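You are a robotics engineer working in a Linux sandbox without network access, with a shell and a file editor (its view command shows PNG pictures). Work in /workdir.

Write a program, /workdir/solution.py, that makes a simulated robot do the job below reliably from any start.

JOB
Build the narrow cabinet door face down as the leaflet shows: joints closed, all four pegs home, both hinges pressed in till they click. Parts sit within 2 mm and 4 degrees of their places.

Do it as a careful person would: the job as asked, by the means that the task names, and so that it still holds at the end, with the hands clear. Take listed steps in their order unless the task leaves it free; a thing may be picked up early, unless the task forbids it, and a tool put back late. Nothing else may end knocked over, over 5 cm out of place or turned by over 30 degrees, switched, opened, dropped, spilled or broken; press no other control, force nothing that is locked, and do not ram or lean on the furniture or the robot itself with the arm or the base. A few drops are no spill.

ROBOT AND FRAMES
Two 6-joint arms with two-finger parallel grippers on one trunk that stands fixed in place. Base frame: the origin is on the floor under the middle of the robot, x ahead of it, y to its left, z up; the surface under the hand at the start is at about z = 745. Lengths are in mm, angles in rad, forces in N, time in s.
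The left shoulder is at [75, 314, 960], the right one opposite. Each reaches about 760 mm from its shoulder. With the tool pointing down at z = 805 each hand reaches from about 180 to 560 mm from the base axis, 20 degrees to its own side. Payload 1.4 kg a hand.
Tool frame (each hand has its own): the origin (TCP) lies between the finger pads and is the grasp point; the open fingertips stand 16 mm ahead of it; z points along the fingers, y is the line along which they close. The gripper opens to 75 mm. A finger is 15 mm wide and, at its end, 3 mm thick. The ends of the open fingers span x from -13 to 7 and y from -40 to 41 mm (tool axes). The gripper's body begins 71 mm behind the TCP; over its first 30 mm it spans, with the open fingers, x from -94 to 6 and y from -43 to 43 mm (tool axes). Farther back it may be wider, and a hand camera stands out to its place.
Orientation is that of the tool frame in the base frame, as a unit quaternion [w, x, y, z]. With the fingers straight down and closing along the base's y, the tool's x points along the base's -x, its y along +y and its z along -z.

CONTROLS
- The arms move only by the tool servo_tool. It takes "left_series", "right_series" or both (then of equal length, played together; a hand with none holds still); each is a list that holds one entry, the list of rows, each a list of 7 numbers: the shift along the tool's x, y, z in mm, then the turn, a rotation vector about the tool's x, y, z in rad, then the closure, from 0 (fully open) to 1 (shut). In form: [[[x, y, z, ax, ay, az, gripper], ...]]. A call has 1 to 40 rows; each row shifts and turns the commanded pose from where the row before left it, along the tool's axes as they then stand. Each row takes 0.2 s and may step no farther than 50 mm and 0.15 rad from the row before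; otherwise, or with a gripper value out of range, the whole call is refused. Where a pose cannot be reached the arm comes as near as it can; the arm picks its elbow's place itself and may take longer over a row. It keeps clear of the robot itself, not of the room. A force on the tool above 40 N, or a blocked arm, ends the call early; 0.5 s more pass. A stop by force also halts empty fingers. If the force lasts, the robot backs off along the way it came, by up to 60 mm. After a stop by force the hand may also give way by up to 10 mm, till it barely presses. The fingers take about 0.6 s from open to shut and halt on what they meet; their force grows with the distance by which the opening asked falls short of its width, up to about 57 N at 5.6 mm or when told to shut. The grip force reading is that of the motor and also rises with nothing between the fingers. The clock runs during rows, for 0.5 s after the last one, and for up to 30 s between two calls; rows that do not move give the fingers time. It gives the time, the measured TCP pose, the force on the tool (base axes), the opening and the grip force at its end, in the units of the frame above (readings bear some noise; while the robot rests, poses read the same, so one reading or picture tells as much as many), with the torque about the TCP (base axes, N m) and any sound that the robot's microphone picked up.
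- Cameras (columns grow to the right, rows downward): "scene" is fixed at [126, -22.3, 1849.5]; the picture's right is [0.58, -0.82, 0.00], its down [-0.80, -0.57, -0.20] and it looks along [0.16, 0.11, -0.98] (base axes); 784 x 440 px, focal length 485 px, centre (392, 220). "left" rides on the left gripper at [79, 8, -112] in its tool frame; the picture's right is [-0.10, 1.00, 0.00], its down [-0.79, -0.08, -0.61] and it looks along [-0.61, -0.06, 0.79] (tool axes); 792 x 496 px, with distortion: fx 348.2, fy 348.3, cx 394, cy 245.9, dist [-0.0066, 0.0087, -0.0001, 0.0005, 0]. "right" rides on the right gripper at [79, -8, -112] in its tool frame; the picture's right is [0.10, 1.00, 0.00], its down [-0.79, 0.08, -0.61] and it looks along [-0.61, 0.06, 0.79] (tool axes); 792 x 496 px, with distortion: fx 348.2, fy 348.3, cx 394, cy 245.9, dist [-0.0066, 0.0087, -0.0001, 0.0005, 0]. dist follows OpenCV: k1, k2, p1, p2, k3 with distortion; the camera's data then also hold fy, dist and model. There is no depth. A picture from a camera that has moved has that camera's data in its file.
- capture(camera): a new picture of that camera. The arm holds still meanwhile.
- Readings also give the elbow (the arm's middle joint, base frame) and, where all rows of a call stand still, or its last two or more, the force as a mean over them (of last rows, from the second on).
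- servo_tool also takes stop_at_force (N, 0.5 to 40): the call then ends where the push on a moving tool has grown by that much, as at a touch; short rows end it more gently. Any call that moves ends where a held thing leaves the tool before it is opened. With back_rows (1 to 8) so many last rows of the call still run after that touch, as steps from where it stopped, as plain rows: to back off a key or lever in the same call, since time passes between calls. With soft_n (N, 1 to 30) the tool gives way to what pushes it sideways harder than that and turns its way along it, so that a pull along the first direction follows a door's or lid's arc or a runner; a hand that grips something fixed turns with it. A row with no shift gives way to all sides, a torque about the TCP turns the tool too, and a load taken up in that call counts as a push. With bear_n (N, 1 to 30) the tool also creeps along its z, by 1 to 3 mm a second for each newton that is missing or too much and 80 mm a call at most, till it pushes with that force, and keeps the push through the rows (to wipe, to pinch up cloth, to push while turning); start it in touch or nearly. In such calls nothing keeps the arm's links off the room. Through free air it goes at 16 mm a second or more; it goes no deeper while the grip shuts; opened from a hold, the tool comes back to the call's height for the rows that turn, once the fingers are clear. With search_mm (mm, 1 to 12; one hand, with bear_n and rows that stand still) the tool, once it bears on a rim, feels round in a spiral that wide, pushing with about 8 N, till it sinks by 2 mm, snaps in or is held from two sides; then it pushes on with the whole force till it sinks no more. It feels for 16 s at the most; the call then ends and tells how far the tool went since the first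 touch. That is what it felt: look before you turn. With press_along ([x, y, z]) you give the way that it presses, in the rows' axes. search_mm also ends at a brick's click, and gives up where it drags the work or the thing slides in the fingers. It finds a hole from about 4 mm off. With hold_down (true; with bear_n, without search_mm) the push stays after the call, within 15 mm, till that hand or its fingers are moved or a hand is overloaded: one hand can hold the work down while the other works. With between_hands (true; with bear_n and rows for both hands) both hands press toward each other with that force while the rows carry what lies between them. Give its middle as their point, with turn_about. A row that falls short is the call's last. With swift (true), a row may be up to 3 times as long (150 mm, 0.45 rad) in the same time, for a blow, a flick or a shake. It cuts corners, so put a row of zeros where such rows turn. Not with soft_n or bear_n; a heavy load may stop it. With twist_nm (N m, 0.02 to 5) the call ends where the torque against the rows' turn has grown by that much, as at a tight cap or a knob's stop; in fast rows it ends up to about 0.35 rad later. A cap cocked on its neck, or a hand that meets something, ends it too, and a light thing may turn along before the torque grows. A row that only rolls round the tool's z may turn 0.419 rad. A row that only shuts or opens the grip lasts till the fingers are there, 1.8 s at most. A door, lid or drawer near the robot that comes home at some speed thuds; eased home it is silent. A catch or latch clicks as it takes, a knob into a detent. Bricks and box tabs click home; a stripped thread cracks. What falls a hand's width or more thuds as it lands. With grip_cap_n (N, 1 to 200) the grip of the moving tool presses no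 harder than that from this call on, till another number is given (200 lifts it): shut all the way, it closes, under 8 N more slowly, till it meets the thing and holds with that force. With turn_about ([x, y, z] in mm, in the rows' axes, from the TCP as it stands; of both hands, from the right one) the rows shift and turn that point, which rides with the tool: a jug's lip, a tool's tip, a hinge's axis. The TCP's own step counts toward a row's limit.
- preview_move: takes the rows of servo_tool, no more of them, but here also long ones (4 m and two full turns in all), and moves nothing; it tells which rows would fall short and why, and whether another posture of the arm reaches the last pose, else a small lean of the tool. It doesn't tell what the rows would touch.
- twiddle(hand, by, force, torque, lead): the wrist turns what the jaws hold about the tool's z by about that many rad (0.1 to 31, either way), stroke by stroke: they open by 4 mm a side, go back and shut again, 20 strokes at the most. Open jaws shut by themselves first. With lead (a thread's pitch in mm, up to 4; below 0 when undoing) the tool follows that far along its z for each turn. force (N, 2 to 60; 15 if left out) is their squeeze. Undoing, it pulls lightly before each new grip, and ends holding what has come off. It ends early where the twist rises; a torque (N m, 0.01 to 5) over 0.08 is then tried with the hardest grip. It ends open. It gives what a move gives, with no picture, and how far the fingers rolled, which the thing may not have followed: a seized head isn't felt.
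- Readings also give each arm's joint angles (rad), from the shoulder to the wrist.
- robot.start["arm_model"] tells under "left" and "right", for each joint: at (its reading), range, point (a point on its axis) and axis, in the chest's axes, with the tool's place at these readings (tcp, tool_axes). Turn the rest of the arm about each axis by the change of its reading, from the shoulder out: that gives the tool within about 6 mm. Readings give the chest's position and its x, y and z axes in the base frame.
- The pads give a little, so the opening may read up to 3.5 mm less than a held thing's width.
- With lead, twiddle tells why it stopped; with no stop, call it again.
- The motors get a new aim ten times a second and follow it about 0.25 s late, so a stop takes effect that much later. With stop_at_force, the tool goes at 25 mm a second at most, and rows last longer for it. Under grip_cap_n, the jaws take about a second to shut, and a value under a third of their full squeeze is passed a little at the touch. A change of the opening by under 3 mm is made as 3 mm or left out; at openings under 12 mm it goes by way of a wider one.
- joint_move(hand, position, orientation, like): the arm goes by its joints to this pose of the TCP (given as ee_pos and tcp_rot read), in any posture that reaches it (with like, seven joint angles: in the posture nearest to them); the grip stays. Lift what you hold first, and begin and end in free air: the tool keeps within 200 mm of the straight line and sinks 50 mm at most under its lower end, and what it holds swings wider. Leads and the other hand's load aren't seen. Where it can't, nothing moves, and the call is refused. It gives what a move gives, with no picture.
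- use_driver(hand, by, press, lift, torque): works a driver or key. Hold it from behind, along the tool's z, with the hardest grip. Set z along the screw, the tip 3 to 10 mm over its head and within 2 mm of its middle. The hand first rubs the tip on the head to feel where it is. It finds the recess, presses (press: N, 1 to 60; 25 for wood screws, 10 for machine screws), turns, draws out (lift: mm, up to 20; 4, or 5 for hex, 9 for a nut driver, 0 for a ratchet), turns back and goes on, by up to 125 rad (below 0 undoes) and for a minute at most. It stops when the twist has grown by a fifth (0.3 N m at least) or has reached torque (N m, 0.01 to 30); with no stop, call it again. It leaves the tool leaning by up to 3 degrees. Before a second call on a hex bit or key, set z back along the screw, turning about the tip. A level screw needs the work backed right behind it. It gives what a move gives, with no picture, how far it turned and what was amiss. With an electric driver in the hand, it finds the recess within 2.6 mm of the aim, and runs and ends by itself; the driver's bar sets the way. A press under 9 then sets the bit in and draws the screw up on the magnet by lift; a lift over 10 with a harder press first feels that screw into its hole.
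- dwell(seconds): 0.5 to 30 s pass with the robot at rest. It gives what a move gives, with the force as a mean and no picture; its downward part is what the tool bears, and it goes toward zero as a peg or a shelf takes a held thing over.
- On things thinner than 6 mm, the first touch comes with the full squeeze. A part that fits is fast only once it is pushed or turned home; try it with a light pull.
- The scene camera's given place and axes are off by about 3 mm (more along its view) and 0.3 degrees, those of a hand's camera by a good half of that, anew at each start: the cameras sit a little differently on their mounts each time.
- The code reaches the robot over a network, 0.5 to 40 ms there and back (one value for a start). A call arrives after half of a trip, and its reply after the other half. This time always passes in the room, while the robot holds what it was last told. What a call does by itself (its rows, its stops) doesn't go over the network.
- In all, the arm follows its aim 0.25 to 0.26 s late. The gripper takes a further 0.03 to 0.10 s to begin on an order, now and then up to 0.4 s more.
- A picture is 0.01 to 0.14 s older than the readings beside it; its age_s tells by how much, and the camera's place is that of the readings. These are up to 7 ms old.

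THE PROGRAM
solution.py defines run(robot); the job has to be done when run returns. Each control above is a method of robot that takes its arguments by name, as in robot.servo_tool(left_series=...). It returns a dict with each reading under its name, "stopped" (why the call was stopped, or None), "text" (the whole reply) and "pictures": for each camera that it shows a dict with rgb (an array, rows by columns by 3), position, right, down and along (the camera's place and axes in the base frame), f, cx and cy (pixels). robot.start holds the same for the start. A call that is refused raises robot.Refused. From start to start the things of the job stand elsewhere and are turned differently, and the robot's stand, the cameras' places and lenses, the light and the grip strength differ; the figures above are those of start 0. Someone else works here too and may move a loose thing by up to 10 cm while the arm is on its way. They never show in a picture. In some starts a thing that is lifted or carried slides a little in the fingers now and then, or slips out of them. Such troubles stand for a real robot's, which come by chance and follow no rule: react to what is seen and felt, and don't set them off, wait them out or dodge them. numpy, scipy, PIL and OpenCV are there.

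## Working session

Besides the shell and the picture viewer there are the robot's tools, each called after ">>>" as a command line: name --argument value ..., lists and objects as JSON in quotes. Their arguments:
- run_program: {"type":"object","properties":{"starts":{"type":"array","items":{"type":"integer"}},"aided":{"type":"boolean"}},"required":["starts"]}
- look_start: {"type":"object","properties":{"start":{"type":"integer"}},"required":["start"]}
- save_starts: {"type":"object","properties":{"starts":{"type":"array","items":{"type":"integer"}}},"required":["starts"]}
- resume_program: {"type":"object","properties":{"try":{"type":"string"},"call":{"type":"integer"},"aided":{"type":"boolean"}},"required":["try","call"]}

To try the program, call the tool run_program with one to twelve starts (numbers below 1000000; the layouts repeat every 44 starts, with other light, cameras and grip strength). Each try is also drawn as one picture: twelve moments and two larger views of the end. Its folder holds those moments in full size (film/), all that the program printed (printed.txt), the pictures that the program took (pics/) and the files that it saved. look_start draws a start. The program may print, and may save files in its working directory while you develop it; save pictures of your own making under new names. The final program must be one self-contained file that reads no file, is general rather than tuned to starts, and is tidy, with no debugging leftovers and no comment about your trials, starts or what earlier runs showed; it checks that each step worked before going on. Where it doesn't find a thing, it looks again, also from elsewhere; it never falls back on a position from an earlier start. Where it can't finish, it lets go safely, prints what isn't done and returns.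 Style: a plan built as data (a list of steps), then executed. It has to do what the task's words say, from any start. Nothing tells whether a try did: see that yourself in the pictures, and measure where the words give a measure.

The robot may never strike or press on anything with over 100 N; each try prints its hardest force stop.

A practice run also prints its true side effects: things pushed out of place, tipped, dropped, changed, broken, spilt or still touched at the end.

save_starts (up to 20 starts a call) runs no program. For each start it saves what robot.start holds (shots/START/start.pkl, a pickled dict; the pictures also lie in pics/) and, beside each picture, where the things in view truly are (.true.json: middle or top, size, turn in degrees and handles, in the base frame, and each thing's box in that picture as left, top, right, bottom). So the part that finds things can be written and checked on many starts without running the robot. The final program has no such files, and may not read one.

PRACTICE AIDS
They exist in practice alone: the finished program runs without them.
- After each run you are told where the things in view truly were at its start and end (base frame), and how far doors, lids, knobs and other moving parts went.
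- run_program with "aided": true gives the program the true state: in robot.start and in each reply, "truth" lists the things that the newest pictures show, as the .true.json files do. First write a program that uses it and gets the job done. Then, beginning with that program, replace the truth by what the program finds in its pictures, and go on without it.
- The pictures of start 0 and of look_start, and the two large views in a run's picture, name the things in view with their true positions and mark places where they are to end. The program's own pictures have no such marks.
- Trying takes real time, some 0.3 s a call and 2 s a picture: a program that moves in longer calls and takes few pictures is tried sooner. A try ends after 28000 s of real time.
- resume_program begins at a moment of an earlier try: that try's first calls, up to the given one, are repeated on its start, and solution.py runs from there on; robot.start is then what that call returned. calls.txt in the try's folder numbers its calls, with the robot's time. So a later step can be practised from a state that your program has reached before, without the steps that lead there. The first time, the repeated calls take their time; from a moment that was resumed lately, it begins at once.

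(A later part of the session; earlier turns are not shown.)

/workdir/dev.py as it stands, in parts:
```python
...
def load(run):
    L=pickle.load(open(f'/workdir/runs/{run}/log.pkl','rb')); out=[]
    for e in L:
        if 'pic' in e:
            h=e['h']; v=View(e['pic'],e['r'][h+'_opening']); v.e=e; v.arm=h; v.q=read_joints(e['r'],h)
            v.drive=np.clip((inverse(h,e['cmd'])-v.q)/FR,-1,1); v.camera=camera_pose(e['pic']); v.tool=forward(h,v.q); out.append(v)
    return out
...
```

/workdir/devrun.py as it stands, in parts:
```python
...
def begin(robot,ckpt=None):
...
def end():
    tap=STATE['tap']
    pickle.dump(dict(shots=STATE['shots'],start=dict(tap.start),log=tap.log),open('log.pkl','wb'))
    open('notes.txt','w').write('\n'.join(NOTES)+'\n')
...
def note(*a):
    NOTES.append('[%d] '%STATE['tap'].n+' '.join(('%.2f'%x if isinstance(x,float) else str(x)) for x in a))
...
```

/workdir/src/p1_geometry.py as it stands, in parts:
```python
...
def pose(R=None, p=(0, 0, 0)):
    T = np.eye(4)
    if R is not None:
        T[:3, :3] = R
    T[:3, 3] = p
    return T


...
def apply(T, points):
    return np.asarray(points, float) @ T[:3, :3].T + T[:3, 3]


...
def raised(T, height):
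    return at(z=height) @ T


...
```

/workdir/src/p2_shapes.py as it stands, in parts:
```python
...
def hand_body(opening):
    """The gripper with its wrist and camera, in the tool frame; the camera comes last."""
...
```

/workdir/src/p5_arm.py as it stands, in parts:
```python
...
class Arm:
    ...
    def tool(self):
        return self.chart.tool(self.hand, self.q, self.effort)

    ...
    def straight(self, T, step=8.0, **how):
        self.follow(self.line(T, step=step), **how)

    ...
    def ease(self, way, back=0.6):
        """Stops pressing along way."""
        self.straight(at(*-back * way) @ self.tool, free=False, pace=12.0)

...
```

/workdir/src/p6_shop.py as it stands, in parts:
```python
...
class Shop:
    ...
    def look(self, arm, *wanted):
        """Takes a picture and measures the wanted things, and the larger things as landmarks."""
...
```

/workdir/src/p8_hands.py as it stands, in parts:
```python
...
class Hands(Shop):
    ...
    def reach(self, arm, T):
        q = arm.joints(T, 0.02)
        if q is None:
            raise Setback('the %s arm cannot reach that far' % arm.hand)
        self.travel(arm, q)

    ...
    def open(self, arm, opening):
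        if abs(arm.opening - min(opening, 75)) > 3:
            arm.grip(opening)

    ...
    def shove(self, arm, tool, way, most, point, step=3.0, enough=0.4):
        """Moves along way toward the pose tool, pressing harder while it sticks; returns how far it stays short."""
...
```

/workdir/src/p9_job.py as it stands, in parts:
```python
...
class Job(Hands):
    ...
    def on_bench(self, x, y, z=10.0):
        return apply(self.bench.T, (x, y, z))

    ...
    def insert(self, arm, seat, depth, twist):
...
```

```bash
cd /workdir; cat src/p9_job.py; cat devrun.py cfg.py stub.py ed.py nt.sh
```

```text
from p8_hands import *
# ---------------------------------------------------------------- the job

DOOR_ZONE = Body([box((-185, 30), (-168, 168), (0, 80))], 10)


class Job(Hands):
    def __init__(self, robot):
        super().__init__(robot, door_parts())
        self.bored, self.plain, self.panel = self.things[:3]
        self.rails, self.hinges, self.pegs = self.things[3:5], self.things[5:7], self.things[7:]
        self.views = []

    def on_bench(self, x, y, z=10.0):
        return apply(self.bench.T, (x, y, z))

    def first_look(self, arm):
        """Looks for the bored stile from high above, before anything is known of the arm's errors."""
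        side = SIDE[arm.hand]
        guesses = [at(x, y, BOARD_Z, yaw) for x in (440, 500, 560, 620) for y in (-80, 50, 180) for yaw in (-0.08, 0, 0.08)]
        for x, y, z, pitch in ((370, 40 + 90 * side, 940, -25), (340, 40 + 30 * side, 980, -12), (420, 40 + 150 * side, 970, -32)):
            self.travel(arm, inverse(arm.hand, pose(ry(pitch * DEG) @ DOWN, (x, y, z))))
            view = self.picture(arm)
            fit = locate(view, BORED_STILE, guesses, variances(60, 60, 40, 0.12, 0.12, 0.12), 90, (), 12)
            fit = refine(view, BORED_STILE, fit.T, fit.T, variances(60, 60, 40, 0.12, 0.12, 0.12), (), (12, 8, 5, 3, 2, 2))
            if fit.score < 0.65 or fit.shown < 0.5:
                continue
            if not self.bored.known:
                self.chart.put(self.bored, at(*fit.T[:2, 3], BOARD_Z, yaw_of(fit.T)), FLAT + variances(60, 60, 0, 0, 0, 0))
                self.chart.tie(self.bench, self.bored, variances(1, 1, 0.05, 0.0003, 0.0003, 0.003))
                self.bored.known = self.bench.known = True
            self.chart.update(view, self.bored, fit)
            self.measure(view, self.bench)
            return
        raise Setback('the bored stile is not to be seen')

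    def calibrate(self, hand):
        arm = self.arms[hand == 'left']
        side = SIDE[hand]
        self.first_look(arm)
        views = []
        for y, distance, toward in ((40, 300, (-0.5, -0.4, 0.8)), (100, 260, (-0.4, 0.5, 0.8)), (0, 240, (-0.8, 0.2, 0.55))):
            views.append(self.look_at(self.on_bench(0, y * side), distance, arms=[arm], toward=unit(np.array(toward) * (1, side, 1)), unlike=views))
        spots = {'left': ((-190, 120), (-190, 340), (0, 360)), 'right': ((-190, -130), (-190, -300), (-50, -290))}[hand]
        for x, y in spots:
            self.views.append(self.look_at(self.on_bench(x, y), 330, arms=[arm], toward=unit(np.array([-0.3, 0, 1.0]))))

    def survey(self):
        for hand in ('right', 'left'):
            self.calibrate(hand)
        for peg, (x, y) in zip(self.pegs, PEG_STORE):
            self.chart.tie(peg, self.bench, variances(1, 1, 0.3, 0.01, 0.01, 0.001), at(x, y))
            peg.known = True
        for thing in [self.panel, self.plain] + self.rails + self.hinges:
            self.spot(self.views, thing)

    def refresh(self):
        for thing in self.things:
            if thing.missed or not thing.known:
                note('find', thing.name)
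                self.find(thing)

    def in_door(self, T):
        return inv(self.bored.T) @ T

    def stir(self):
        """Allows for the door having been pushed, and its parts against each other."""
        parts = [self.bored] + [thing for thing in self.resting() if thing.joined]
        self.chart.jolt(parts, STIRRED)
        for thing in parts:
            self.chart.loosen(thing, STIRRED / 9)

    def report(self):
        note('door', *['%s %s %.1f;' % (t.name[:3], self.in_door(t.T)[:3, 3].round(1), yaw_of(self.in_door(t.T)) / DEG) for t in self.things if t.joined], 'stile', (inv(self.bench.T) @ self.bored.T)[:3, 3].round(1))

    def make_room(self, xs, ys, *but):
        zone = Body([box(xs, ys, (0, 80))], 10)
        for thing in self.resting(self.bored, *but):
            if not thing.joined and clearance(thing.shape, thing.T, zone, self.bored.T, 1) < 0:
                self.move_aside(thing, DOOR_ZONE)

    def off(self, thing, seat):
        """How far a thing lies from its seat, along the door's axes."""
        return gap(seat.offset, self.in_door(thing.T))

    def rail_seat(self, side):
        return Place(self.bored, at(-50, 124 * side, 0, np.pi * (side < 0)))

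    def rail_for(self, side):
        return min(self.rails, key=lambda rail: np.linalg.norm(self.off(rail, self.rail_seat(side))[:2]) + 1000 * (
            rail.joined and self.in_door(rail.T)[1, 3] * side < 0))

    def rail_home(self, side):
        return (abs(self.off(self.rail_for(side), self.rail_seat(side))) < (1.6, 1.5, 2, 0.05, 0.05, 0.035)).all()

    def fit_rail(self, side):
        rail, seat = self.rail_for(side), self.rail_seat(side)
        before, tip = seat.moved(-32, -2 * side), (52 * side, 0, 9.5)
        self.make_room((-145, -26), (80 * side, 168 * side), rail)
        views = []
        while rail.groove < 1.2 and not rail.joined and len(views) < 4:
            side_on = rail.T[:3, 1] * (-1) ** len(views) * -np.sign(rail.T[0, 1] + 1e-9)
            views.append(self.inspect(rail, 170, side_on + UP, views))
        arm, _ = self.fetch([rail], [[before, seat]])
        if not rail.joined:
            self.lower(arm, before)
            self.steer(arm, before.moved(z=1.2), tip, (1.5, 0.7, 0.7, 0.012, 0.012, 0.01))
        point, (ahead, left) = apply(arm.hold, tip), self.bored.T[:3, :2].T
        rail.joined = True
        arm.straight(self.tool_for(arm, seat.moved(-25, -2 * side)), 3.0, free=False, pace=4.0)
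        for outward in (0.7, 1.8, -0.5):
            self.shove(arm, self.tool_for(arm, seat.moved(-25, outward * side)), left * side, 1.5, point)
            self.shove(arm, self.tool_for(arm, seat.moved(7, 0.5 * outward * side)), ahead, 8, point)
            arm.ease(ahead)
            self.stir()
            self.check_load(arm)
            off = gap(seat.offset, self.in_door(arm.tool @ arm.hold))
            note('depth', off)
            if off[0] > -10:
                break
            arm.straight(self.tool_for(arm, seat.moved(-25, off[1])), free=False)
        self.let_go(arm)
        self.report()
        tell('rail', 'bored')

    def panel_home(self):
        T = self.in_door(self.panel.T)
        return (abs(np.r_[T[:3, 3] - (-50, 0, 0), T[0, 1]]) < (2.5, 2.5, 2, 0.03)).all()

    def fit_panel(self):
        goals = [[Place(self.bored, at(x, 0, 0, yaw)) for x in (-110, -72)] for yaw in (0, np.pi)]
        self.make_room((-162, -26), (-112, 112), self.panel)
        arm, (before, inside) = self.fetch([self.panel], goals)
        if self.panel.joined:
            arm.straight(self.tool_for(arm, before.moved(z=0.5)), 4.0, free=False, pace=6.0)
        else:
            self.lower(arm, before)
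        self.steer(arm, before.moved(z=1.2), (0, 0, 9), (1.5, 0.7, 0.7, 0.004, 0.012, 0.008))
        ahead = self.bored.T[:3, 0]
        arm.straight(self.tool_for(arm, before.moved(z=-0.5)), free=False)
        self.panel.joined = True
        self.shove(arm, self.tool_for(arm, inside.moved(z=-0.5)), ahead, 3, arm.hold[:3, 3], enough=2)
        arm.ease(ahead)
        self.stir()
        self.let_go(arm, spare=6)
        self.report()
        x = self.in_door(self.panel.T)[0, 3]
        arm = self.push(Place(self.bored, at(x - 29.5 - 10, 0, 4)), -50 - x + 12, 4)
        self.chart.put(self.panel, self.bored.T @ at(-50, 0, 0), variances(6, 2, 0.1, 0.001, 0.001, 0.02))
        self.stir()
        self.look(arm, self.panel)
        self.report()
        tell('rail', 'bored', 'panel')

    def stile_home(self):
        return (abs(self.off(self.plain, Place(self.bored, at(-100, 0, 0, np.pi)))) < (1.6, 2, 2, 0.05, 0.05, 0.01)).all()

    def fit_stile(self):
        self.make_room((-182, -74), (-160, 160), self.plain)
        arm, _ = self.fetch([self.plain], [[Place(self.bored, at(x, 0, 0, np.pi)) for x in (-132, -116)]])
        tips = [apply(self.in_door(rail.T), (-52 * np.sign(self.in_door(rail.T)[0, 0]), 0, 0)) for rail in self.rails]
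        note('tips', tips)
        seat = Place(self.bored, at(-100, np.mean(tips, 0)[1], 0, np.pi))
        before, inside = seat.moved(-32), seat.moved(-16)
        if self.plain.joined:
            arm.straight(self.tool_for(arm, before.moved(z=0.5)), 4.0, free=False, pace=6.0)
        else:
            self.lower(arm, before)
        self.steer(arm, before.moved(z=1.2), (0, 0, 9), (1.5, 0.4, 0.7, 0.005, 0.012, 0.005))
        ahead = self.bored.T[:3, 0]
        self.plain.joined = True
        for aside in (0, 1, -1, 2, -2):
            arm.settle(self.tool_for(arm, seat.moved(-30, aside, 0.3)), (1.5, 0.4, 0.8, 0.006, 0.015, 0.006), arm.hold[:3, 3], free=False)
            self.shove(arm, self.tool_for(arm, inside.moved(y=aside, z=-0.3)), ahead, 4, arm.hold[:3, 3], enough=1)
            arm.ease(ahead)
            self.stir()
            self.check_load(arm)
            T = self.in_door(arm.tool @ arm.hold)
            note('depth', T[:3, 3], yaw_of(T) / DEG)
            self.report()
            if T[0, 3] > -119:
                break
        self.let_go(arm, spare=5)
        self.report()
        x = self.in_door(self.plain.T)[0, 3]
        arm = self.push(Place(self.bored, at(x - 26 - 12, 0, 4)), -100 - x + 18, 12)
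        self.chart.put(self.plain, seat.T, variances(6, 2, 0.1, 0.001, 0.001, 0.02))
        self.stir()
        self.look(arm, self.plain)
        self.report()
        tell('rail', 'stile', 'panel')

    def peg_seat(self, stile, side):
        stile = self.plain if stile == 'plain' else self.bored
        return Place(stile, at(-12, 124 * side * (1 if stile is self.bored else -1), 3))

    def nearest(self, things, seat):
        """The one of several like things that is in the seat, or else the nearest loose one."""
        def distance(thing):
            away = np.linalg.norm((thing.T - seat.T)[:2, 3])
            return away + 1000 * (thing.joined and away > 8)
        return min(things, key=distance)

    def choice(self, things, seat):
        """The one of several like things that is in the seat, or else all loose ones."""
        nearest = self.nearest(things, seat)
        return [nearest] if nearest.joined else [thing for thing in things if not thing.joined]

    def peg_home(self, *hole):
        seat = self.peg_seat(*hole)
        T = inv(seat.T) @ self.nearest(self.pegs, seat).T
        return np.linalg.norm(T[:2, 3]) < 2 and T[2, 3] < 1.5 and tilt_of(T) < 0.06

    def fit_peg(self, *hole):
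        seat = self.peg_seat(*hole)
        goals = [[Place(seat.base, seat.offset @ at(z=z, yaw=yaw * DEG)) for z in (20, 0)] for yaw in range(0, 360, 15)]
        arm, (_, seat) = self.fetch(self.choice(self.pegs, seat), goals)
        self.insert(arm, seat, 16, 0.05)

    def hinge_seat(self, side):
        return Place(self.bored, at(3.5, 62 * side, 7))

    def hinge_home(self, side):
        seat = self.hinge_seat(side)
        return (abs(self.off(self.nearest(self.hinges, seat), seat)) < (2, 2, 1.2, 0.06, 0.06, 0.06)).all()

    def fit_hinge(self, side):
        seat = self.hinge_seat(side)
        arm, _ = self.fetch(self.choice(self.hinges, seat), [[seat.moved(z=16), seat]])
        self.insert(arm, seat, 12, 0.012)

    def insert(self, arm, seat, depth, twist):
        thing = arm.load
        note('hold', arm.hand, arm.hold[:3, 3], rotvec(arm.tool[:3, :3] @ DOWN) / DEG)
        self.lower(arm, seat.moved(z=depth + 1), 16)
        for attempt in range(4):
            fall = arm.fall(arm.hold[:3, 3])
            over = Place(seat.base, at(*(depth * UP - 3 * fall) @ seat.base.T[:3, :3]) @ seat.offset)
            ok = self.steer(arm, over, (0, 0, 0), (0.35, 0.35, 1.2, 0.02, 0.02, twist), fall)
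            note('over', ok, gap(over.T, arm.tool @ arm.hold), arm.hold[:3, 3], np.sqrt(np.diag(thing.slack))[:3])
            arm.stoop(arm.load.T[2, 3] - seat.T[2, 3] - depth + 4, arm.hold[:3, 3])
            note('stooped', gap(seat.T, arm.tool @ arm.hold), arm.effort[1], arm.force)
            self.shove(arm, self.tool_for(arm, seat.moved(z=depth - 7)), -UP, 4, arm.hold[:3, 3], 2.5)
            arm.ease(-UP)
            self.check_load(arm)
            off = gap(seat.T, arm.tool @ arm.hold)
            note('touch', off, arm.hold[:3, 3])
            if off[2] < depth - 2.5:
                break
            arm.straight(raised(arm.tool, 3))
        else:
            raise Setback('the %s does not find its hole' % thing.name)
        thing.joined = True
        self.shove(arm, self.tool_for(arm, seat.moved(z=-2)), -UP, 4, arm.hold[:3, 3], 3.0)
        for force in (8, 12, 16, 20, 24, 28):
            arm.press(force, arm.hold[:3, 3])
            note('press', force, gap(seat.T, arm.tool @ arm.hold), arm.force, arm.heard, arm.reply['text'][-150:] if 'lick' in arm.reply['text'] else '', list(arm.reply) if 'lick' in arm.reply['text'] else '')
            if 'lick' in arm.reply['text'] or thing.shape is PEG:
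                break
        arm.ease(-UP)
        self.stir()
        self.check_load(arm)
        note('pressed', gap(seat.T, arm.tool @ arm.hold), arm.hold[:3, 3])
        self.let_go(arm, spare=SNUG)
        note('left', gap(seat.T, thing.T))
        tell(thing.name, 'stile')

    def recover(self):
        for _ in range(3):
            try:
                return self.free_hands()
            except Setback as trouble:
                note('SETBACK in recovery: %s' % trouble)

    def carry_out(self, name, done, do, *args, tries=4):
        for _ in range(tries):
            try:
                self.refresh()
                if done(self, *args):
                    return True
                do(self, *args)
            except Setback as trouble:
                note('SETBACK %s: %s' % (name, trouble))
                self.recover()
        return done(self, *args)


PLAN = [('left rail', Job.rail_home, Job.fit_rail, 1),
        ('right rail', Job.rail_home, Job.fit_rail, -1),
        ('panel', Job.panel_home, Job.fit_panel),
        ('plain stile', Job.stile_home, Job.fit_stile),
        ('far left peg', Job.peg_home, Job.fit_peg, 'bored', 1),
        ('far right peg', Job.peg_home, Job.fit_peg, 'bored', -1),
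        ('near right peg', Job.peg_home, Job.fit_peg, 'plain', -1),
        ('near left peg', Job.peg_home, Job.fit_peg, 'plain', 1),
        ('left hinge', Job.hinge_home, Job.fit_hinge, 1),
        ('right hinge', Job.hinge_home, Job.fit_hinge, -1)]
"""dev harness: logs calls and views, saves checkpoints"""
import sys,pickle,time,os,traceback,copyreg,io
sys.path.insert(0,'/workdir/src')
import numpy as np
np.set_printoptions(precision=2,suppress=True,linewidth=200)
import p9_job as M
from p9_job import *
from dev import truth_pose
class Tap:
    def __init__(self,robot):
        self.r=robot; self.start=robot.start; self.Refused=robot.Refused; self.n=0; self.truth=robot.start.get('truth'); self.log=[]; self.pic=None; self.all={}; self.time=0
    def __getattr__(self,name):
        if name.startswith('__'): raise AttributeError(name)
        f=getattr(self.r,name)
        def call(**k):
            r=f(**k); self.n+=1
            if name=='capture':
                self.truth=r.get('truth'); self.pic=r['pictures'][k['camera']]
            else:
                self.time=r.get('time',self.time); self.log.append((self.n,name,{a:b for a,b in r.items() if a not in('pictures','truth')}))
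            return r
        return call
SHARED={k:v for k,v in vars(M).items() if isinstance(v,Body)}
class P(pickle.Pickler):
    def persistent_id(s,o):
        if isinstance(o,Tap): return 'tap'
        if isinstance(o,Body):
            for k,v in SHARED.items():
                if v is o: return k
class U(pickle.Unpickler):
    def persistent_load(s,k): return s.tap if k=='tap' else SHARED[k]
STATE={}
def hook(J,tap):
    shots=STATE.setdefault('shots',[]); STATE['J']=J; STATE['tap']=tap
    pic,look=type(J).picture,type(J).look
    def picture(self,arm):
        v=pic(self,arm); p=dict(tap.pic); p['rgb']=cv2.imencode('.png',p['rgb'])[1]
        v.shot=dict(n=tap.n,pic=p,truth=tap.truth,arm=v.arm,q=v.q,effort=v.effort,opening=arm.opening,camera=v.camera,tool=v.tool,things=[],wanted=[]); shots.append(v.shot); return v
    def look_(self,arm,*w):
        before={t:t.T for t in self.things}
        v=look(self,arm,*w); self.chart.aim(v)
        v.shot.update(camera=v.camera,tool=v.tool,wanted=[self.things.index(t) for t in w],things=[(t.name,(v.tool@arm.hold if t is arm.load else t.T),v.seen[t].score if t in v.seen else None,t is arm.load) for t in self.things+[self.bench] if t.known]); return v
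    type(J).picture=picture; type(J).look=look_
def save(name):
    J,tap=STATE['J'],STATE['tap']; views=J.views; J.views=[]
    with open(name+'.ckpt','wb') as f: P(f).dump((J,tap.n))
    J.views=views; note('ckpt',name,'call',tap.n)
def begin(robot,ckpt=None):
    tap=Tap(robot)
    if ckpt:
        u=U(open(ckpt,'rb')); u.tap=tap; J,tap.n=u.load()
        c=J.chart
        if len(c.errors['left'])==48:
            st=pickle.load(open(os.path.dirname(ckpt)+'/log.pkl','rb'))['start']
            drop=np.r_[c.slots['left'][42:],c.slots['right'][42:]]; keep=np.delete(np.arange(len(c.P)),drop); new={k:i for i,k in enumerate(keep)}
            c.P=c.P[np.ix_(keep,keep)]
            for h in SIDE:
                old=nudge(c.mount[h],c.errors[h][42:]); c.mount[h]=sight_mount(st,h); c.errors[h]=c.errors[h][:42]
                c.errors[h][FLANGE]=gap(np.eye(4),nudge(np.eye(4),c.errors[h][FLANGE])@old@inv(c.mount[h]))
            c.slots={k:np.array([new[i] for i in v if i in new]) for k,v in c.slots.items()}
            for a in J.arms: a.hold=np.eye(4)
        fresh=door_parts()
        for a in J.things: a.snags=getattr(a,'snags',[])
        for a,b in zip(J.things,fresh): a.grips,a.rests,a.least,a.weight=b.grips,b.rests,b.least,b.weight
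    else: J=Job(tap)
    hook(J,tap); return J,tap
def end():
    tap=STATE['tap']
    pickle.dump(dict(shots=STATE['shots'],start=dict(tap.start),log=tap.log),open('log.pkl','wb'))
    open('notes.txt','w').write('\n'.join(NOTES)+'\n')
NOTES=[]
def note(*a):
    NOTES.append('[%d] '%STATE['tap'].n+' '.join(('%.2f'%x if isinstance(x,float) else str(x)) for x in a))
import builtins; builtins.note=note
def truths():
    out={}
    for s in STATE['shots']:
        for t in s['truth'] or []: out[(t['name'],tuple(t['centre']))]=t
    return list(out.values())
def cheat(J):
    T=truths(); A=J.bored.T@inv([truth_pose(t) for t in T if 'bored' in t['name']][0])
    for key,ths in (('plain',[J.plain]),('panel',[J.panel]),('rail',J.rails),('hinge',J.hinges)):
        for th,t in zip(ths,[t for t in T if key in t['name']]):
            J.chart.put(th,A@truth_pose(t),variances(2,2,2,.05,.05,.03) if key=='hinge' else variances(2,2,.1,.001,.001,.02)); th.known=True
def survey(J):
    J.spot=lambda *a: None; J.survey(); del J.spot; cheat(J)
def tell(*keys):
    tap=STATE['tap']; note('TRUTH',*['%s %s y%d t%d;'%(t['name'].split()[-2][:5]+t['name'].split()[-1][:3],[int(c) for c in t['centre']],t['yaw']+90,t['tilt']) for t in tap.truth or [] if any(k in t['name'] for k in keys)])
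builtins.tell=tell
CKPT=None; CHEAT=False; STEPS=[8,9]
import sys; sys.path.insert(0,'/workdir')
from devrun import *
import cfg
def run(robot):
    J,tap=begin(robot,cfg.CKPT)
    try:
        if not cfg.CKPT:
            survey(J) if cfg.CHEAT else J.survey()
            save('s0')
        for k,step in enumerate(PLAN):
            if k in cfg.STEPS:
                note('STEP',step[0])
                if not J.carry_out(*step): note('FAILED',step[0]); break
                save('s%d'%(k+1))
    except Exception: note(traceback.format_exc())
    finally: end()
def sub(f,a,b,n=1):
    f='/workdir/'+f if not f.startswith('/') else f
    s=open(f).read(); assert a in s,(f,a[:60]); open(f,'w').write(s.replace(a,b,n))
def between(f,a,b,new):
    f='/workdir/'+f if not f.startswith('/') else f
    s=open(f).read(); i=s.index(a); j=s.index(b,i+1) if b else len(s); open(f,'w').write(s[:i]+new+s[j:])
#!/bin/bash
# notes without shove lines
for r in "$@"; do echo "== $r"; grep -v -e ' shove ' -e '^ *[~^]' -e 'ckpt' /workdir/runs/$r/notes.txt | grep -v '^  File "solution' | cut -c1-230 | tail -${N:-40}; done
```

```bash
cd /workdir; ls runs runs/025_start3 runs/025_start3/film | head -80; cat multi.py show.py jl.py off.py; N=70 ./nt.sh 025_start3
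```

```text
runs:
004_start5
005_start0
006_start0
006_start12
006_start27
007_start16
007_start31
007_start7
008_start0
009_start0
009_start12
010_start0
011_start0
012_start12
012_start13
012_start20
012_start25
012_start3
012_start30
012_start36
012_start40
012_start43
012_start9
013_start0
013_start36
014_start0
014_start48
015_start0
015_start25
016_start0
016_start25
017_start0
017_start25
018_start0
019_start0
020_start0
021_start0
022_start0
023_start1
024_start0
025_start0
025_start3
025_start30
025_start41
025_start42
025_start9

runs/025_start3:
calls.txt
film
film.png
log.pkl
notes.txt
pics
printed.txt
s0.ckpt
solution.py

runs/025_start3/film:
00_0s.png
01_26s.png
02_49s.png
03_69s.png
04_140s.png
05_173s.png
06_214s.png
07_255s.png
08_305s.png
09_365s.png
10_434s.png
11_485s.png
"""multi.py [-s scale -c cols -k crop -p] run:n,n run:n"""
from show import *
a=argparse.ArgumentParser();a.add_argument('x',nargs='*');a.add_argument('-c',type=int,default=4);a.add_argument('-s',type=float,default=1.5);a.add_argument('-k',default='262,70,522,290');a.add_argument('-p',action='store_true')
a=a.parse_args(); ims=[]
for x in a.x:
    run,ns=x.split(':'); S=shots(run.replace('_','_start') if 'start' not in run else run)
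    for n in map(int,ns.split(',')):
        s=min(S,key=lambda s:abs(s['n']-n)); v=view_of(s)
        im=draw(v,[] if a.p else [(SH[nm],T,(255,200,0) if h and sc else (0,255,0) if sc else (0,0,255)) for nm,T,sc,h in s['things'] if nm!='bench' or sc],a.s,[int(x) for x in a.k.split(',')] if a.k!='-' else None)
        cv2.putText(im,'%s:%d'%(run.split('_')[1],s['n']),(3,16),0,0.6,(0,255,255),2); ims.append(im)
import os
if os.path.exists('/workdir/v/a.png'): os.remove('/workdir/v/a.png')
mont(ims,'/workdir/v/a.png',min(a.c,len(ims)))
"""show.py run n1 n2 ... [-s scale] [-c cols] [-k crop] [-p plain]: overlays of logged views"""
import sys,pickle,argparse
sys.path.insert(0,'/workdir/src')
from p9_job import *
from dev import draw,mont
SH={'bored stile':BORED_STILE,'plain stile':PLAIN_STILE,'panel':PANEL,'rail':RAIL,'hinge':HINGE,'peg':PEG,'bench':BENCH}
def shots(run): return pickle.load(open(f'/workdir/runs/{run}/log.pkl','rb'))['shots']
def view_of(s):
    p=dict(s['pic']); p['rgb']=cv2.imdecode(p['rgb'],1) if p['rgb'].ndim<3 else p['rgb']
    v=View(p,s['opening']); v.camera,v.tool,v.arm,v.q,v.effort=s['camera'],s['tool'],s['arm'],s['q'],s.get('effort'); v.seen={}; v.load=[]; return v
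if __name__=='__main__':
    a=argparse.ArgumentParser();a.add_argument('run');a.add_argument('n',nargs='*',type=int);a.add_argument('-c',type=int,default=2);a.add_argument('-s',type=float,default=1);a.add_argument('-k');a.add_argument('-p',action='store_true');a.add_argument('-l',nargs=2,type=int)
    a=a.parse_args(); S=shots(a.run)
    if not a.n:
        for s in S:
            if not a.l or a.l[0]<=s['n']<=a.l[1]: print(s['n'],s['arm'][0],' '.join('%s%s:%s'%('*'*h,n[:3],'%.2f'%sc if sc else '-') for n,T,sc,h in s['things'] if sc or h))
    else:
        ims=[]
        for n in a.n:
            s=min(S,key=lambda s:abs(s['n']-n)); v=view_of(s)
            im=draw(v,[] if a.p else [(SH[nm],T,(255,200,0) if h else (0,255,0) if sc else (0,0,255)) for nm,T,sc,h in s['things'] if nm!='bench' or sc],a.s,[int(x) for x in a.k.split(',')] if a.k else None)
            cv2.putText(im,str(s['n']),(3,16),0,0.6,(0,255,255),2); ims.append(im)
        mont(ims,'/workdir/v/a.png',min(a.c,len(ims)))
import sys,pickle,numpy as np
np.set_printoptions(precision=3,suppress=True,linewidth=200)
run=sys.argv[1].replace('_','_start'); a,b=map(int,sys.argv[2:4]); h=sys.argv[4]; h={'l':'left','r':'right'}[h]
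for n,name,r in pickle.load(open(f'/workdir/runs/{run}/log.pkl','rb'))['log']:
    if a<=n<=b: print(n,r[h+'_ee_pos'],np.array(r[h+'_joint angles'])[[0,1,3,4,5,6]],np.round(r.get(h+'_mean force',r[h+'_ft_force'])),r[h+'_opening'],(r['stopped'] or '')[:70],r.get('heard',''),[l[:150] for l in r['text'].split('\n') if 'short' in l or 'near' in l])
from devrun import *
import devrun
class Dummy:
    start={}; Refused=Exception
def ck(path): return begin(Dummy(),'/workdir/runs/'+path+'.ckpt')[0]
== 025_start3
[32] STEP left hinge
[32] find plain stile
[34] find panel
[38] find rail
[40] find hinge
[44] fetch hinge left 9.14 False [-270.07  269.05   21.19] 104.98 grip [11.94 -0.   50.91] [-0.98  0.   -0.17]
[55] SETBACK left hinge: the hinge is not reached by the fingers
[57] find hinge
[59] fetch hinge left 10.67 False [-269.91  269.01   21.29] 104.95 grip [ 8.5  -0.   35.99] [-0.87  0.    0.5 ]
[70] took hinge left True 17.10 [-0.43 -0.44 -0.42 -0.36  0.3  -0.88]
[80] fetch hinge right 5.36 False [-209.23   95.1    20.95] 104.98 grip [ 8.5   0.   48.01] [-0.87  0.   -0.5 ]
[93] took hinge right True 17.10 [ 0.42  0.28  3.94 -1.07  0.06  0.81]
[104] SETBACK left hinge: the hinge did not stay where it was put
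[106] find rail
[108] find hinge
[112] unconfirmed hinge False 2.19 0.51
[114] unconfirmed hinge False 0.07 None
[116] fetch hinge left 0.20 True [-169.88  -62.8    -0.03] 0.05 grip [-4.49  0.   60.19] [ 0.64  0.   -0.77]
[125] took hinge left True 17.40 [-0.67  0.04  0.35 -0.11  0.27 -0.3 ]
[127] hold left [35.3  -0.71 48.44] [-20.69 -36.65 -56.9 ]
[142] over True [-0.56 -0.09 -0.88  0.   -0.   -0.  ] [35.24 -0.56 48.15] [0.26 0.19 0.43]
[144] stooped [-0.28  0.16  6.59  0.01  0.   -0.  ] [ 0.   -0.   -0.   -0.01  0.   -0.  ] [ 0.2  -0.55 -0.07]
[147] touch [-0.3   0.47  4.1  -0.    0.   -0.  ] [35.23 -0.53 48.1 ]
[154] press 8 [ 0.01 -3.03  1.9  -0.   -0.01 -0.  ] [  0.2   -0.44 -10.87]   
[155] press 12 [ 0.47 -1.18  0.74 -0.   -0.01 -0.  ] [  1.61  -0.93 -16.04]   
[156] press 16 [-1.1  -2.51 -0.57 -0.   -0.   -0.  ] [  1.15  -1.41 -19.07]   
[157] SETBACK left hinge: the left arm was stopped: stopped in row 7 (left hand): the arm was blocked; the commanded pose is now the measured one
[162] find rail
[166] fetch hinge left 0.20 True [ 3.33 61.44  4.53] 1.07 grip [-4.79  0.   59.2 ] [ 0.77  0.   -0.64]
[177] took hinge left True 17.40 [ 0.37 -0.77  0.5   0.13  0.3  -0.31]
[177] hold left [41.78 -0.62 41.48] [ -0.7  -50.58  -1.25]
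[187] over True [-0.48  0.48 -0.86 -0.   -0.01 -0.  ] [40.6  -0.65 39.32] [0.52 0.25 0.89]
[188] stooped [ 0.11 -1.24  7.95 -0.01 -0.   -0.  ] [ 0.   -0.   -0.   -0.01  0.    0.  ] [ 0.45 -0.53  1.62]
[192] touch [-1.76  1.12  3.65  0.01  0.01  0.  ] [40.69 -0.63 39.24]
[208] press 8 [ 1.01 -0.61  1.61 -0.01 -0.    0.  ] [ 3.67 -2.31 -9.32]   
[209] press 12 [ 2.18 -1.34  0.38 -0.01 -0.    0.  ] [  1.8   -1.95 -12.8 ]   
[210] press 16 [ 1.26 -1.   -1.13 -0.    0.    0.  ] [  2.31  -1.85 -15.79]   
[211] press 20 [ 0.99 -2.47 -2.02 -0.    0.    0.  ] [  5.56  -2.81 -21.68]   
[212] SETBACK left hinge: the left arm was stopped: stopped in row 7 (left hand): the arm was blocked; the commanded pose is now the measured one
[217] FAILED left hinge
```

View /workdir/start0/pics/000_scene.png

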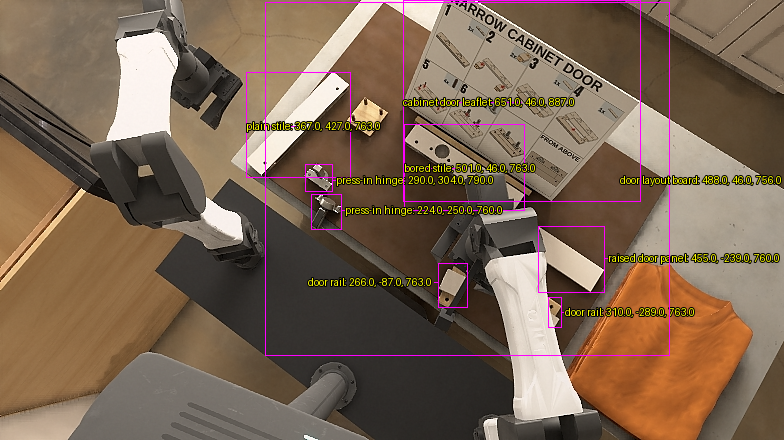

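```bash
cd /workdir; python3 jl.py 025_3 46 56 l; python3 jl.py 025_9 46 56 l;  N=12 ./nt.sh 025_start9 | head -5; grep -n fetch runs/025_start9/notes.txt | head -3; python3 - <<'EOF'
import sys; sys.path.insert(0,'src')
from show import *
np.set_printoptions(precision=2,suppress=True,linewidth=200)
for run in ('025_start3','025_start9'):
    L=pickle.load(open(f'runs/{run}/log.pkl','rb'))
    s=min(L['shots'],key=lambda s:abs(s['n']-49))
    print(s['n'],s['opening'],s['tool'][:3,3], apply(s['tool'],FINGERTIP))
    for nm,T,sc,h in s['things']:
        if nm in('hinge','bench'): print(nm,T[:3,3],T[:3,2],sc)
    print([ (t['name'],t['centre'],t['tilt']) for t in s['truth'] if 'hinge' in t['name'] or 'bored' in t['name']])
    print(s['tool'][:3,:3])
    print([r['text'] for n,_,r in L['log'] if n==54])
EOF
```

```text
46 [330.6, 324.3, 826.0] [-0.091  0.738  1.616  1.227  1.574  0.026] [ 0. -0.  0.] 38.1   []
48 [331.1, 324.7, 811.6] [-0.091  0.77   1.625  1.185  1.574  0.016] [0. 0. 1.] 38.1   []
50 [328.1, 323.7, 781.5] [-0.093  0.84   1.646  1.107  1.571  0.021] [-1.  1.  6.] 37.8   []
51 [328.4, 322.5, 781.4] [-0.086  0.841  1.644  1.107  1.574  0.021] [-1.  0.  7.] 37.8   []
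52 [328.5, 322.6, 781.1] [-0.086  0.841  1.644  1.107  1.574  0.017] [-1.  1.  9.] 37.8   []
53 [328.7, 322.4, 780.9] [-0.086  0.841  1.644  1.105  1.574  0.019] [-2.  1. 10.] 37.8   []
54 [328.8, 322.5, 780.6] [-0.086  0.843  1.644  1.103  1.574  0.019] [-2.  1. 12.] 37.8   []
55 [329.1, 322.5, 780.2] [-0.086  0.843  1.644  1.101  1.574  0.019] [-2.  1. 13.] 37.8   []
56 [329.2, 322.5, 780.2] [-0.084  0.843  1.644  1.101  1.574  0.019] [-1.  1. 14.] 37.8   []
46 [226.9, 357.6, 821.4] [ 0.176  0.586  2.171  1.012  1.983 -0.501] [0. 0. 0.] 38.0   []
48 [233.2, 358.2, 802.5] [ 0.168  0.648  2.157  0.944  1.988 -0.487] [-1.  0.  1.] 38.0   []
50 [227.2, 359.6, 776.3] [ 0.168  0.744  2.162  0.86   1.99  -0.487] [-2. -1.  5.] 38.0   []
51 [227.4, 359.8, 777.0] [ 0.166  0.749  2.155  0.871  1.991 -0.487] [-3. -1.  7.] 37.6   []
52 [227.3, 359.4, 777.0] [ 0.166  0.752  2.154  0.874  1.988 -0.489] [-3. -1.  8.] 38.0   []
53 [227.3, 359.4, 776.8] [ 0.166  0.752  2.154  0.874  1.988 -0.489] [-2. -2. 10.] 38.0   []
54 [227.4, 359.3, 777.3] [ 0.166  0.756  2.149  0.881  1.986 -0.489] [-2. -2. 12.] 38.0   []
55 [227.3, 359.5, 777.1] [ 0.166  0.757  2.149  0.881  1.986 -0.489] [-2. -2. 12.] 37.6   []
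56 [227.3, 359.5, 777.1] [ 0.166  0.757  2.147  0.881  1.986 -0.489] [-2. -3. 12.] 37.6   []
== 025_start9
[71] SETBACK left hinge: the hinge has dodged the fingers
[74] find hinge
[76] find hinge
[78] fetch hinge left 7.00 False [-267.79  273.54   23.24] 104.49 grip [11.61 -0.   36.8 ] [-0.94  0.   -0.34]
7:[44] fetch hinge left 5.52 False [-262.83  279.06   23.12] 102.69 grip [ 9.95 -0.   45.49] [-0.87  0.   -0.5 ]
10:[59] fetch hinge left 6.20 False [-263.63  277.71   25.74] 104.96 grip [12.41 -0.   69.41] [-0.94  0.   -0.34]
15:[78] fetch hinge left 7.00 False [-267.79  273.54   23.24] 104.49 grip [11.61 -0.   36.8 ] [-0.94  0.   -0.34]
49 38.1 [331.32 323.14 812.11] [324.36 322.04 798.06]
hinge [427.23 309.2  774.79] [ 0.97 -0.04 -0.26] None
hinge [278.82 314.84 775.19] [ 0.96  0.14 -0.26] 0.6638582127734324
bench [547.79  45.   753.92] [-0.  0.  1.] None
[('bored stile', [551.0, 46.0, 763.0], 0), ('press-in hinge', [315.0, 320.0, 766.0], 105), ('press-in hinge', [464.0, 308.0, 771.0], 93)]
[[-0.9  -0.15 -0.41]
 [-0.13  0.99 -0.07]
 [ 0.42 -0.   -0.91]]
["time: 175.3\nleft_ee_pos: [328.8, 322.5, 780.6]\nleft_tcp_rot: [-0.222, -0.051, 0.974, -0.006]\nleft_ft_force: [-1.6, 0.6, 11.7]\nleft_mean force: [-1.97, 0.89, 11.79]\nleft_moment: [-0.18, -1.25, 0.09]\nleft_opening: 37.8\nleft_finger_force: 0.0\nleft_joint angles: [-0.086, 0.843, 0.0, 1.644, 1.103, 1.574, 0.019]\nleft_elbow: [275.9, 318.0, 1136.0]\nright_ee_pos: [255.0, -335.8, 1001.4]\nright_tcp_rot: [0.008, -0.002, 1.0, -0.001]\nright_ft_force: [-0.4, 0.4, 0.8]\nright_mean force: [-0.04, -0.31, 0.26]\nright_moment: [0.0, -0.04, -0.01]\nright_opening: 75.0\nright_finger_force: 0.1\nright_joint angles: [-0.148, -0.127, 0.0, 1.857, 1.396, 1.571, -0.154]\nright_elbow: [47.1, -298.0, 1222.0]\nleft joints allow a turn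 about the tool's z of: [2.094, -2.094]\nchest position: [-0.3, -0.2, 960.1]\nchest axes: [[1.0, 0.0, 0.0002], [0.0, 1.0, 0.0001], [-0.0002, -0.0001, 1.0]]"]
49 38.0 [227.69 356.61 807.08] [219.75 364.2  795.85]
hinge [345.44 390.97 776.43] [-0.96 -0.19 -0.22] 0.4155810376822759
hinge [191.39 390.21 775.48] [ 0.7  -0.68 -0.22] 0.4527816859486761
bench [452.08 110.62 753.96] [ 0. -0.  1.] None
[('bored stile', [461.0, 111.0, 763.0], 0), ('press-in hinge', [227.0, 367.0, 766.0], 105), ('press-in hinge', [322.0, 385.0, 766.0], 105)]
[[-0.53  0.69 -0.49]
 [ 0.51  0.72  0.47]
 [ 0.68 -0.   -0.74]]
["time: 178.1\nleft_ee_pos: [227.4, 359.3, 777.3]\nleft_tcp_rot: [-0.337, 0.36, 0.858, 0.144]\nleft_ft_force: [-2.2, -1.2, 11.4]\nleft_mean force: [-2.36, -1.73, 11.53]\nleft_moment: [-0.53, -1.05, -0.28]\nleft_opening: 38.0\nleft_finger_force: 0.0\nleft_joint angles: [0.166, 0.756, 0.0, 2.149, 0.881, 1.986, -0.489]\nleft_elbow: [258.0, 267.0, 1152.2]\nright_ee_pos: [253.7, -336.0, 1003.4]\nright_tcp_rot: [0.006, 0.003, 1.0, -0.003]\nright_ft_force: [0.0, 0.2, 0.2]\nright_mean force: [0.0, -0.05, -0.28]\nright_moment: [0.02, -0.01, 0.01]\nright_opening: 74.9\nright_finger_force: 0.0\nright_joint angles: [-0.148, -0.129, 0.0, 1.852, 1.407, 1.574, -0.143]\nright_elbow: [46.1, -298.0, 1222.2]\nleft joints allow a turn about the tool's z of: [1.571, -2.618]\nchest position: [0.0, -0.1, 960.1]\nchest axes: [[1.0, 0.0, 0.0002], [0.0, 1.0, 0.0002], [-0.0002, -0.0002, 1.0]]"]
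```

```bash
cd /workdir; ls runs/025_start9/film; python3 - <<'EOF'
import cv2,glob
a=cv2.imread('runs/025_start3/film/05_173s.png'); print(a.shape)
EOF
```

```text
00_0s.png
01_11s.png
02_33s.png
03_51s.png
04_70s.png
05_137s.png
06_164s.png
07_211s.png
08_239s.png
09_269s.png
10_322s.png
11_349s.png
(400, 640, 3)
```

View /workdir/runs/025_start3/film/05_173s.png

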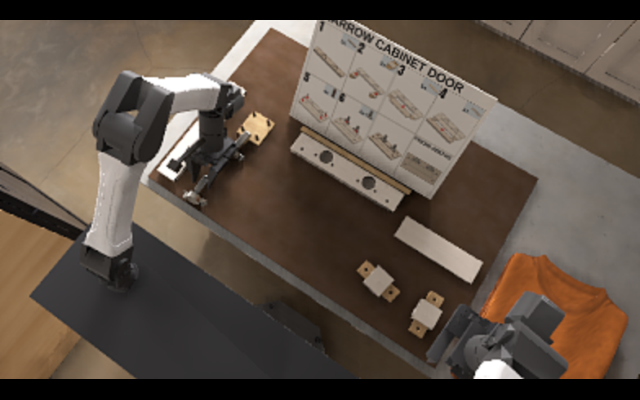

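```bash
cd /workdir; grep -E '^ *(5[3-6]) ' runs/025_start3/calls.txt | cut -c1-200; cat > solution.py <<'EOF'
import numpy as np
def run(robot):
    def show(r,tag): print(tag,r['left_ee_pos'],r['left_ft_force'],r['left_opening'],r['stopped'])
    robot.capture(camera='left')
    for o in (50,62,75,30,24):
        r=robot.servo_tool(left_series=[[[0,0,0,0,0,0,1-o/75]]*6]); show(r,o)
        if o in (75,): robot.capture(camera='left')
    robot.capture(camera='left')
EOF
```

```text
53 174.2 s servo_tool
54 175.3 s servo_tool
55 176.4 s servo_tool
56 177.5 s servo_tool
```

>>> resume_program --try "025_start3" --call 55

```text
start 3: the program ran to its end; ended at 186 s after 8 calls; force stops 0; side effects: dr hinge1 is still touched; picture: runs/026_start3/film.png
truly, at the start (base frame, mm): bored stile middle [551.0, 46.0, 763.0], turned -90.0 degrees; plain stile middle [446.0, 411.0, 763.0], turned 0.0 degrees; door rail middle [364.0, -160.0, 763.0], turned -11.0 degrees; door rail middle [360.0, -289.0, 763.0], turned 90.0 degrees; raised door panel middle [505.0, -239.0, 760.0], turned -90.0 degrees; walnut peg middle [501.0, 326.0, 772.0], turned -90.0 degrees; walnut peg middle [501.0, 281.0, 772.0], turned -90.0 degrees; walnut peg middle [551.0, 326.0, 772.0], turned -90.0 degrees; walnut peg middle [551.0, 281.0, 772.0], turned -90.0 degrees; press-in hinge middle [315.0, 320.0, 766.0], turned 98.0 degrees; press-in hinge middle [464.0, 308.0, 771.0], turned 88.0 degrees; door layout board middle [538.0, 46.0, 756.0], turned -90.0 degrees
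truly, at the end (base frame, mm): bored stile middle [551.0, 46.0, 763.0], turned -90.0 degrees; plain stile middle [446.0, 411.0, 763.0], turned 0.0 degrees; door rail middle [364.0, -160.0, 763.0], turned -11.0 degrees; door rail middle [360.0, -289.0, 763.0], turned 90.0 degrees; raised door panel middle [505.0, -239.0, 760.0], turned -90.0 degrees; walnut peg middle [501.0, 326.0, 772.0], turned -90.0 degrees; walnut peg middle [501.0, 281.0, 772.0], turned -101.0 degrees; walnut peg middle [551.0, 326.0, 772.0], turned -90.0 degrees; walnut peg middle [551.0, 281.0, 772.0], turned -90.0 degrees; press-in hinge middle [316.0, 312.0, 766.0], turned 92.0 degrees; press-in hinge middle [469.0, 303.0, 773.0], turned 88.0 degrees; door layout board middle [538.0, 46.0, 756.0], turned -90.0 degrees; folded orange t-shirt middle [454.0, -531.0, 774.0], turned -89.0 degrees; folded orange t-shirt middle [462.0, -528.0, 754.0], turned -91.0 degrees; cabinet door leaflet middle [701.0, 46.0, 887.0], turned -90.0 degrees
50 [329.6, 323.4, 780.2] [-2.4, 1.6, 14.2] 49.8 None
62 [330.3, 323.9, 779.7] [-2.6, 2.1, 13.1] 61.6 None
75 [331.1, 324.3, 779.5] [-1.5, 3.0, 12.8] 74.5 None
30 [332.4, 314.4, 778.3] [-1.9, -0.9, 13.2] 29.7 None
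24 [332.5, 314.0, 778.3] [-1.6, -1.3, 13.7] 23.8 None
```

```bash
cd /workdir; cp stub.py solution.py; ls runs/026_start3/pics; rm -f v/a.png; python3 - <<'EOF'
import cv2,glob,numpy as np
fs=sorted(glob.glob('runs/026_start3/pics/*left.png'))[-3:]
ims=[cv2.imread(f)[0:496,100:700] for f in fs]
cv2.imwrite('v/a.png',np.hstack(ims))
EOF
```

```text
072_left.json
072_left.png
076_left.json
076_left.png
080_left.json
080_left.png
```

View /workdir/v/a.png

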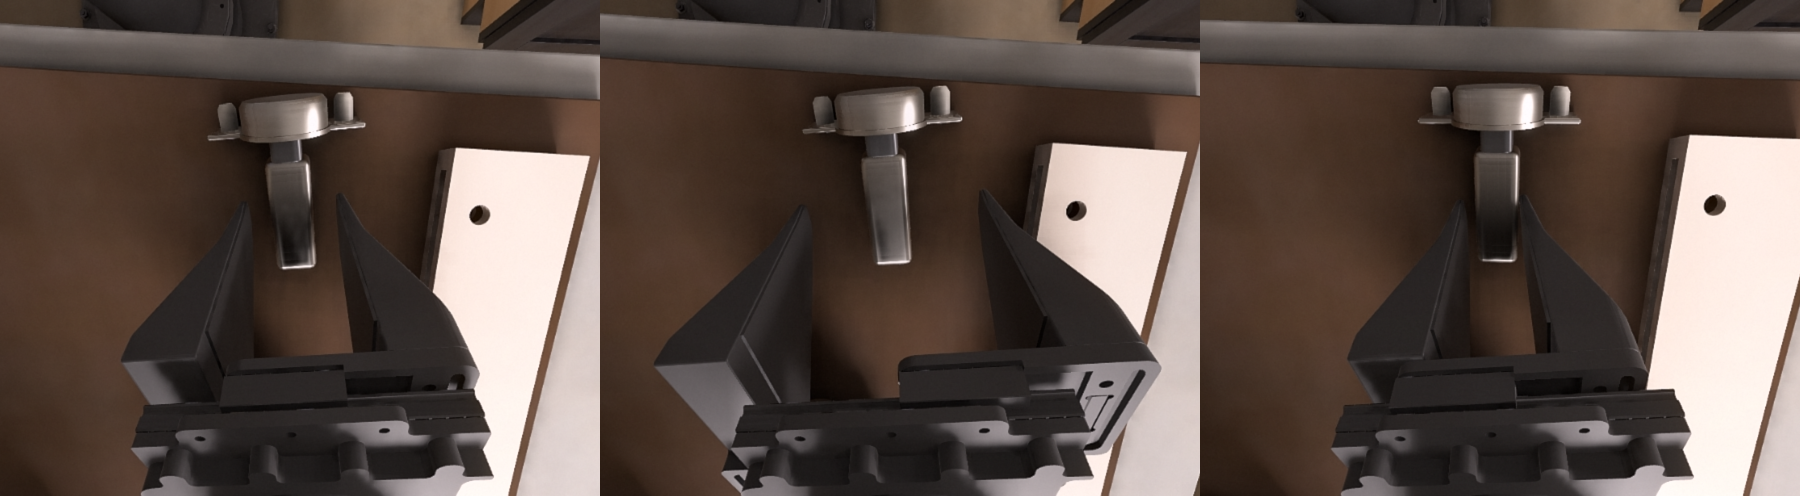

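```bash
cd /workdir; grep ckpt runs/025_start3/notes.txt; cat > solution.py <<'EOF'
import sys; sys.path.insert(0,'/workdir')
from devrun import *
def run(robot):
    J,tap=begin(robot,'/workdir/runs/025_start3/s0.ckpt')
    try:
        arm=J.arms[1]
        for opening,pitch,lean in ((38,0,0),(38,30,0),(38,38,0),(38,45,0),(38,55,0),(38,65,0),(38,45,15),(38,45,-15),(38,55,25),(38,55,-25),(70,45,0),(70,45,15),(70,45,-15),(20,45,20),(20,45,-20),(38,0,40),(38,0,-40),(38,-45,0),(38,-55,0)):
            R=rz(np.pi/2)@ry(pitch*DEG)@rx(lean*DEG)@DOWN
            body=hand_body(opening); h=-(body.corners@R[2]).min()
            T=pose(R,J.on_bench(-140,10 if pitch>=0 else 80,h))
            try:
                J.open(arm,opening)
                J.reach(arm,raised(T,22)); J.look(arm)
                J.shove(arm,raised(T,-25),-UP,4,np.zeros(3),4.0)
                arm.ease(-UP,0.0); v=J.look(arm); tool=arm.tool
                note('RES',opening,pitch,lean,'n',tool[2,:3].round(3),'h %.1f model %.1f'%(tool[2,3]-BOARD_Z,-(body.corners@tool[2,:3]).min()),len(v.seen),arm.force)
                arm.straight(raised(arm.tool,45),free=False)
            except Setback as e: note('RES skip',opening,pitch,lean,e)
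    except Exception: note(traceback.format_exc())
    finally: end()
EOF
```

```text
[32] ckpt s0 call 32
```

>>> resume_program --try "025_start3" --call 32

```text
start 3: the program ran to its end; ended at 365 s after 217 calls; force stops 0; side effects: none; picture: runs/027_start3/film.png
truly, at the start (base frame, mm): bored stile middle [551.0, 46.0, 763.0], turned -90.0 degrees; plain stile middle [446.0, 411.0, 763.0], turned 0.0 degrees; door rail middle [364.0, -160.0, 763.0], turned -11.0 degrees; door rail middle [360.0, -289.0, 763.0], turned 90.0 degrees; raised door panel middle [505.0, -239.0, 760.0], turned -90.0 degrees; walnut peg middle [501.0, 326.0, 772.0], turned -90.0 degrees; walnut peg middle [501.0, 281.0, 772.0], turned -90.0 degrees; walnut peg middle [551.0, 326.0, 772.0], turned -90.0 degrees; walnut peg middle [551.0, 281.0, 772.0], turned -90.0 degrees; press-in hinge middle [315.0, 320.0, 766.0], turned 98.0 degrees; press-in hinge middle [464.0, 308.0, 771.0], turned 88.0 degrees; door layout board middle [538.0, 46.0, 756.0], turned -90.0 degrees
truly, at the end (base frame, mm): bored stile middle [551.0, 46.0, 763.0], turned -90.0 degrees; plain stile middle [446.0, 411.0, 763.0], turned 0.0 degrees; door rail middle [364.0, -160.0, 763.0], turned -11.0 degrees; door rail middle [360.0, -289.0, 763.0], turned 90.0 degrees; raised door panel middle [505.0, -239.0, 760.0], turned -90.0 degrees; press-in hinge middle [316.0, 319.0, 766.0], turned 98.0 degrees; press-in hinge middle [465.0, 308.0, 771.0], turned 88.0 degrees; door layout board middle [538.0, 46.0, 756.0], turned -90.0 degrees; cabinet door leaflet middle [701.0, 46.0, 887.0], turned -90.0 degrees; folded orange t-shirt middle [454.0, -531.0, 774.0],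 turned -89.0 degrees; folded orange t-shirt middle [462.0, -528.0, 754.0], turned -91.0 degrees
```

```bash
cd /workdir; cp stub.py solution.py; grep -v shove runs/027_start3/notes.txt | cut -c1-200
```

```text
[33] RES skip 38 0 0 the left arm cannot reach that far
[56] RES 38 30 0 n [ 0.5  -0.   -0.86] h 17.4 model 17.2 1 [ 0.48 -1.8  -4.78]
[78] RES 38 38 0 n [ 0.62 -0.   -0.78] h 16.9 model 16.6 1 [-0.94 -1.7  -7.41]
[93] RES 38 45 0 n [ 0.71  0.   -0.7 ] h 29.7 model 21.9 1 [ 1.48 -1.17 -4.91]
[119] RES 38 55 0 n [ 0.82 -0.   -0.57] h 46.9 model 40.8 1 [ 0.87 -1.62 -7.21]
[148] RES 38 65 0 n [ 0.91  0.   -0.42] h 62.5 model 58.4 4 [ 3.53 -0.88 -4.71]
[164] RES 38 45 15 n [ 0.71  0.18 -0.68] h 38.3 model 32.1 1 [ 1.22 -0.31 -3.39]
[165] RES skip 38 45 -15 the left arm cannot reach that far
[190] RES 38 55 25 n [ 0.82  0.24 -0.52] h 59.0 model 54.9 2 [ 0.63 -0.43 -5.17]
[191] RES skip 38 55 -25 the left arm cannot reach that far
[205] RES 70 45 0 n [ 0.71  0.   -0.71] h 28.9 model 21.2 1 [ 0.6  -2.59 -8.44]
[226] RES 70 45 15 n [ 0.71  0.18 -0.68] h 40.5 model 31.6 1 [ 1.88 -1.36 -6.72]
[227] RES skip 70 45 -15 the left arm cannot reach that far
[247] RES 20 45 20 n [ 0.71  0.25 -0.66] h 39.5 model 35.8 1 [ 1.93  0.14 -5.36]
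[248] RES skip 20 45 -20 the left arm cannot reach that far
[249] RES skip 38 0 40 the left arm cannot reach that far
[249] RES skip 38 0 -40 the left arm cannot reach that far
[249] RES skip 38 -45 0 the left arm cannot reach that far
[249] RES skip 38 -55 0 the left arm cannot reach that far
```

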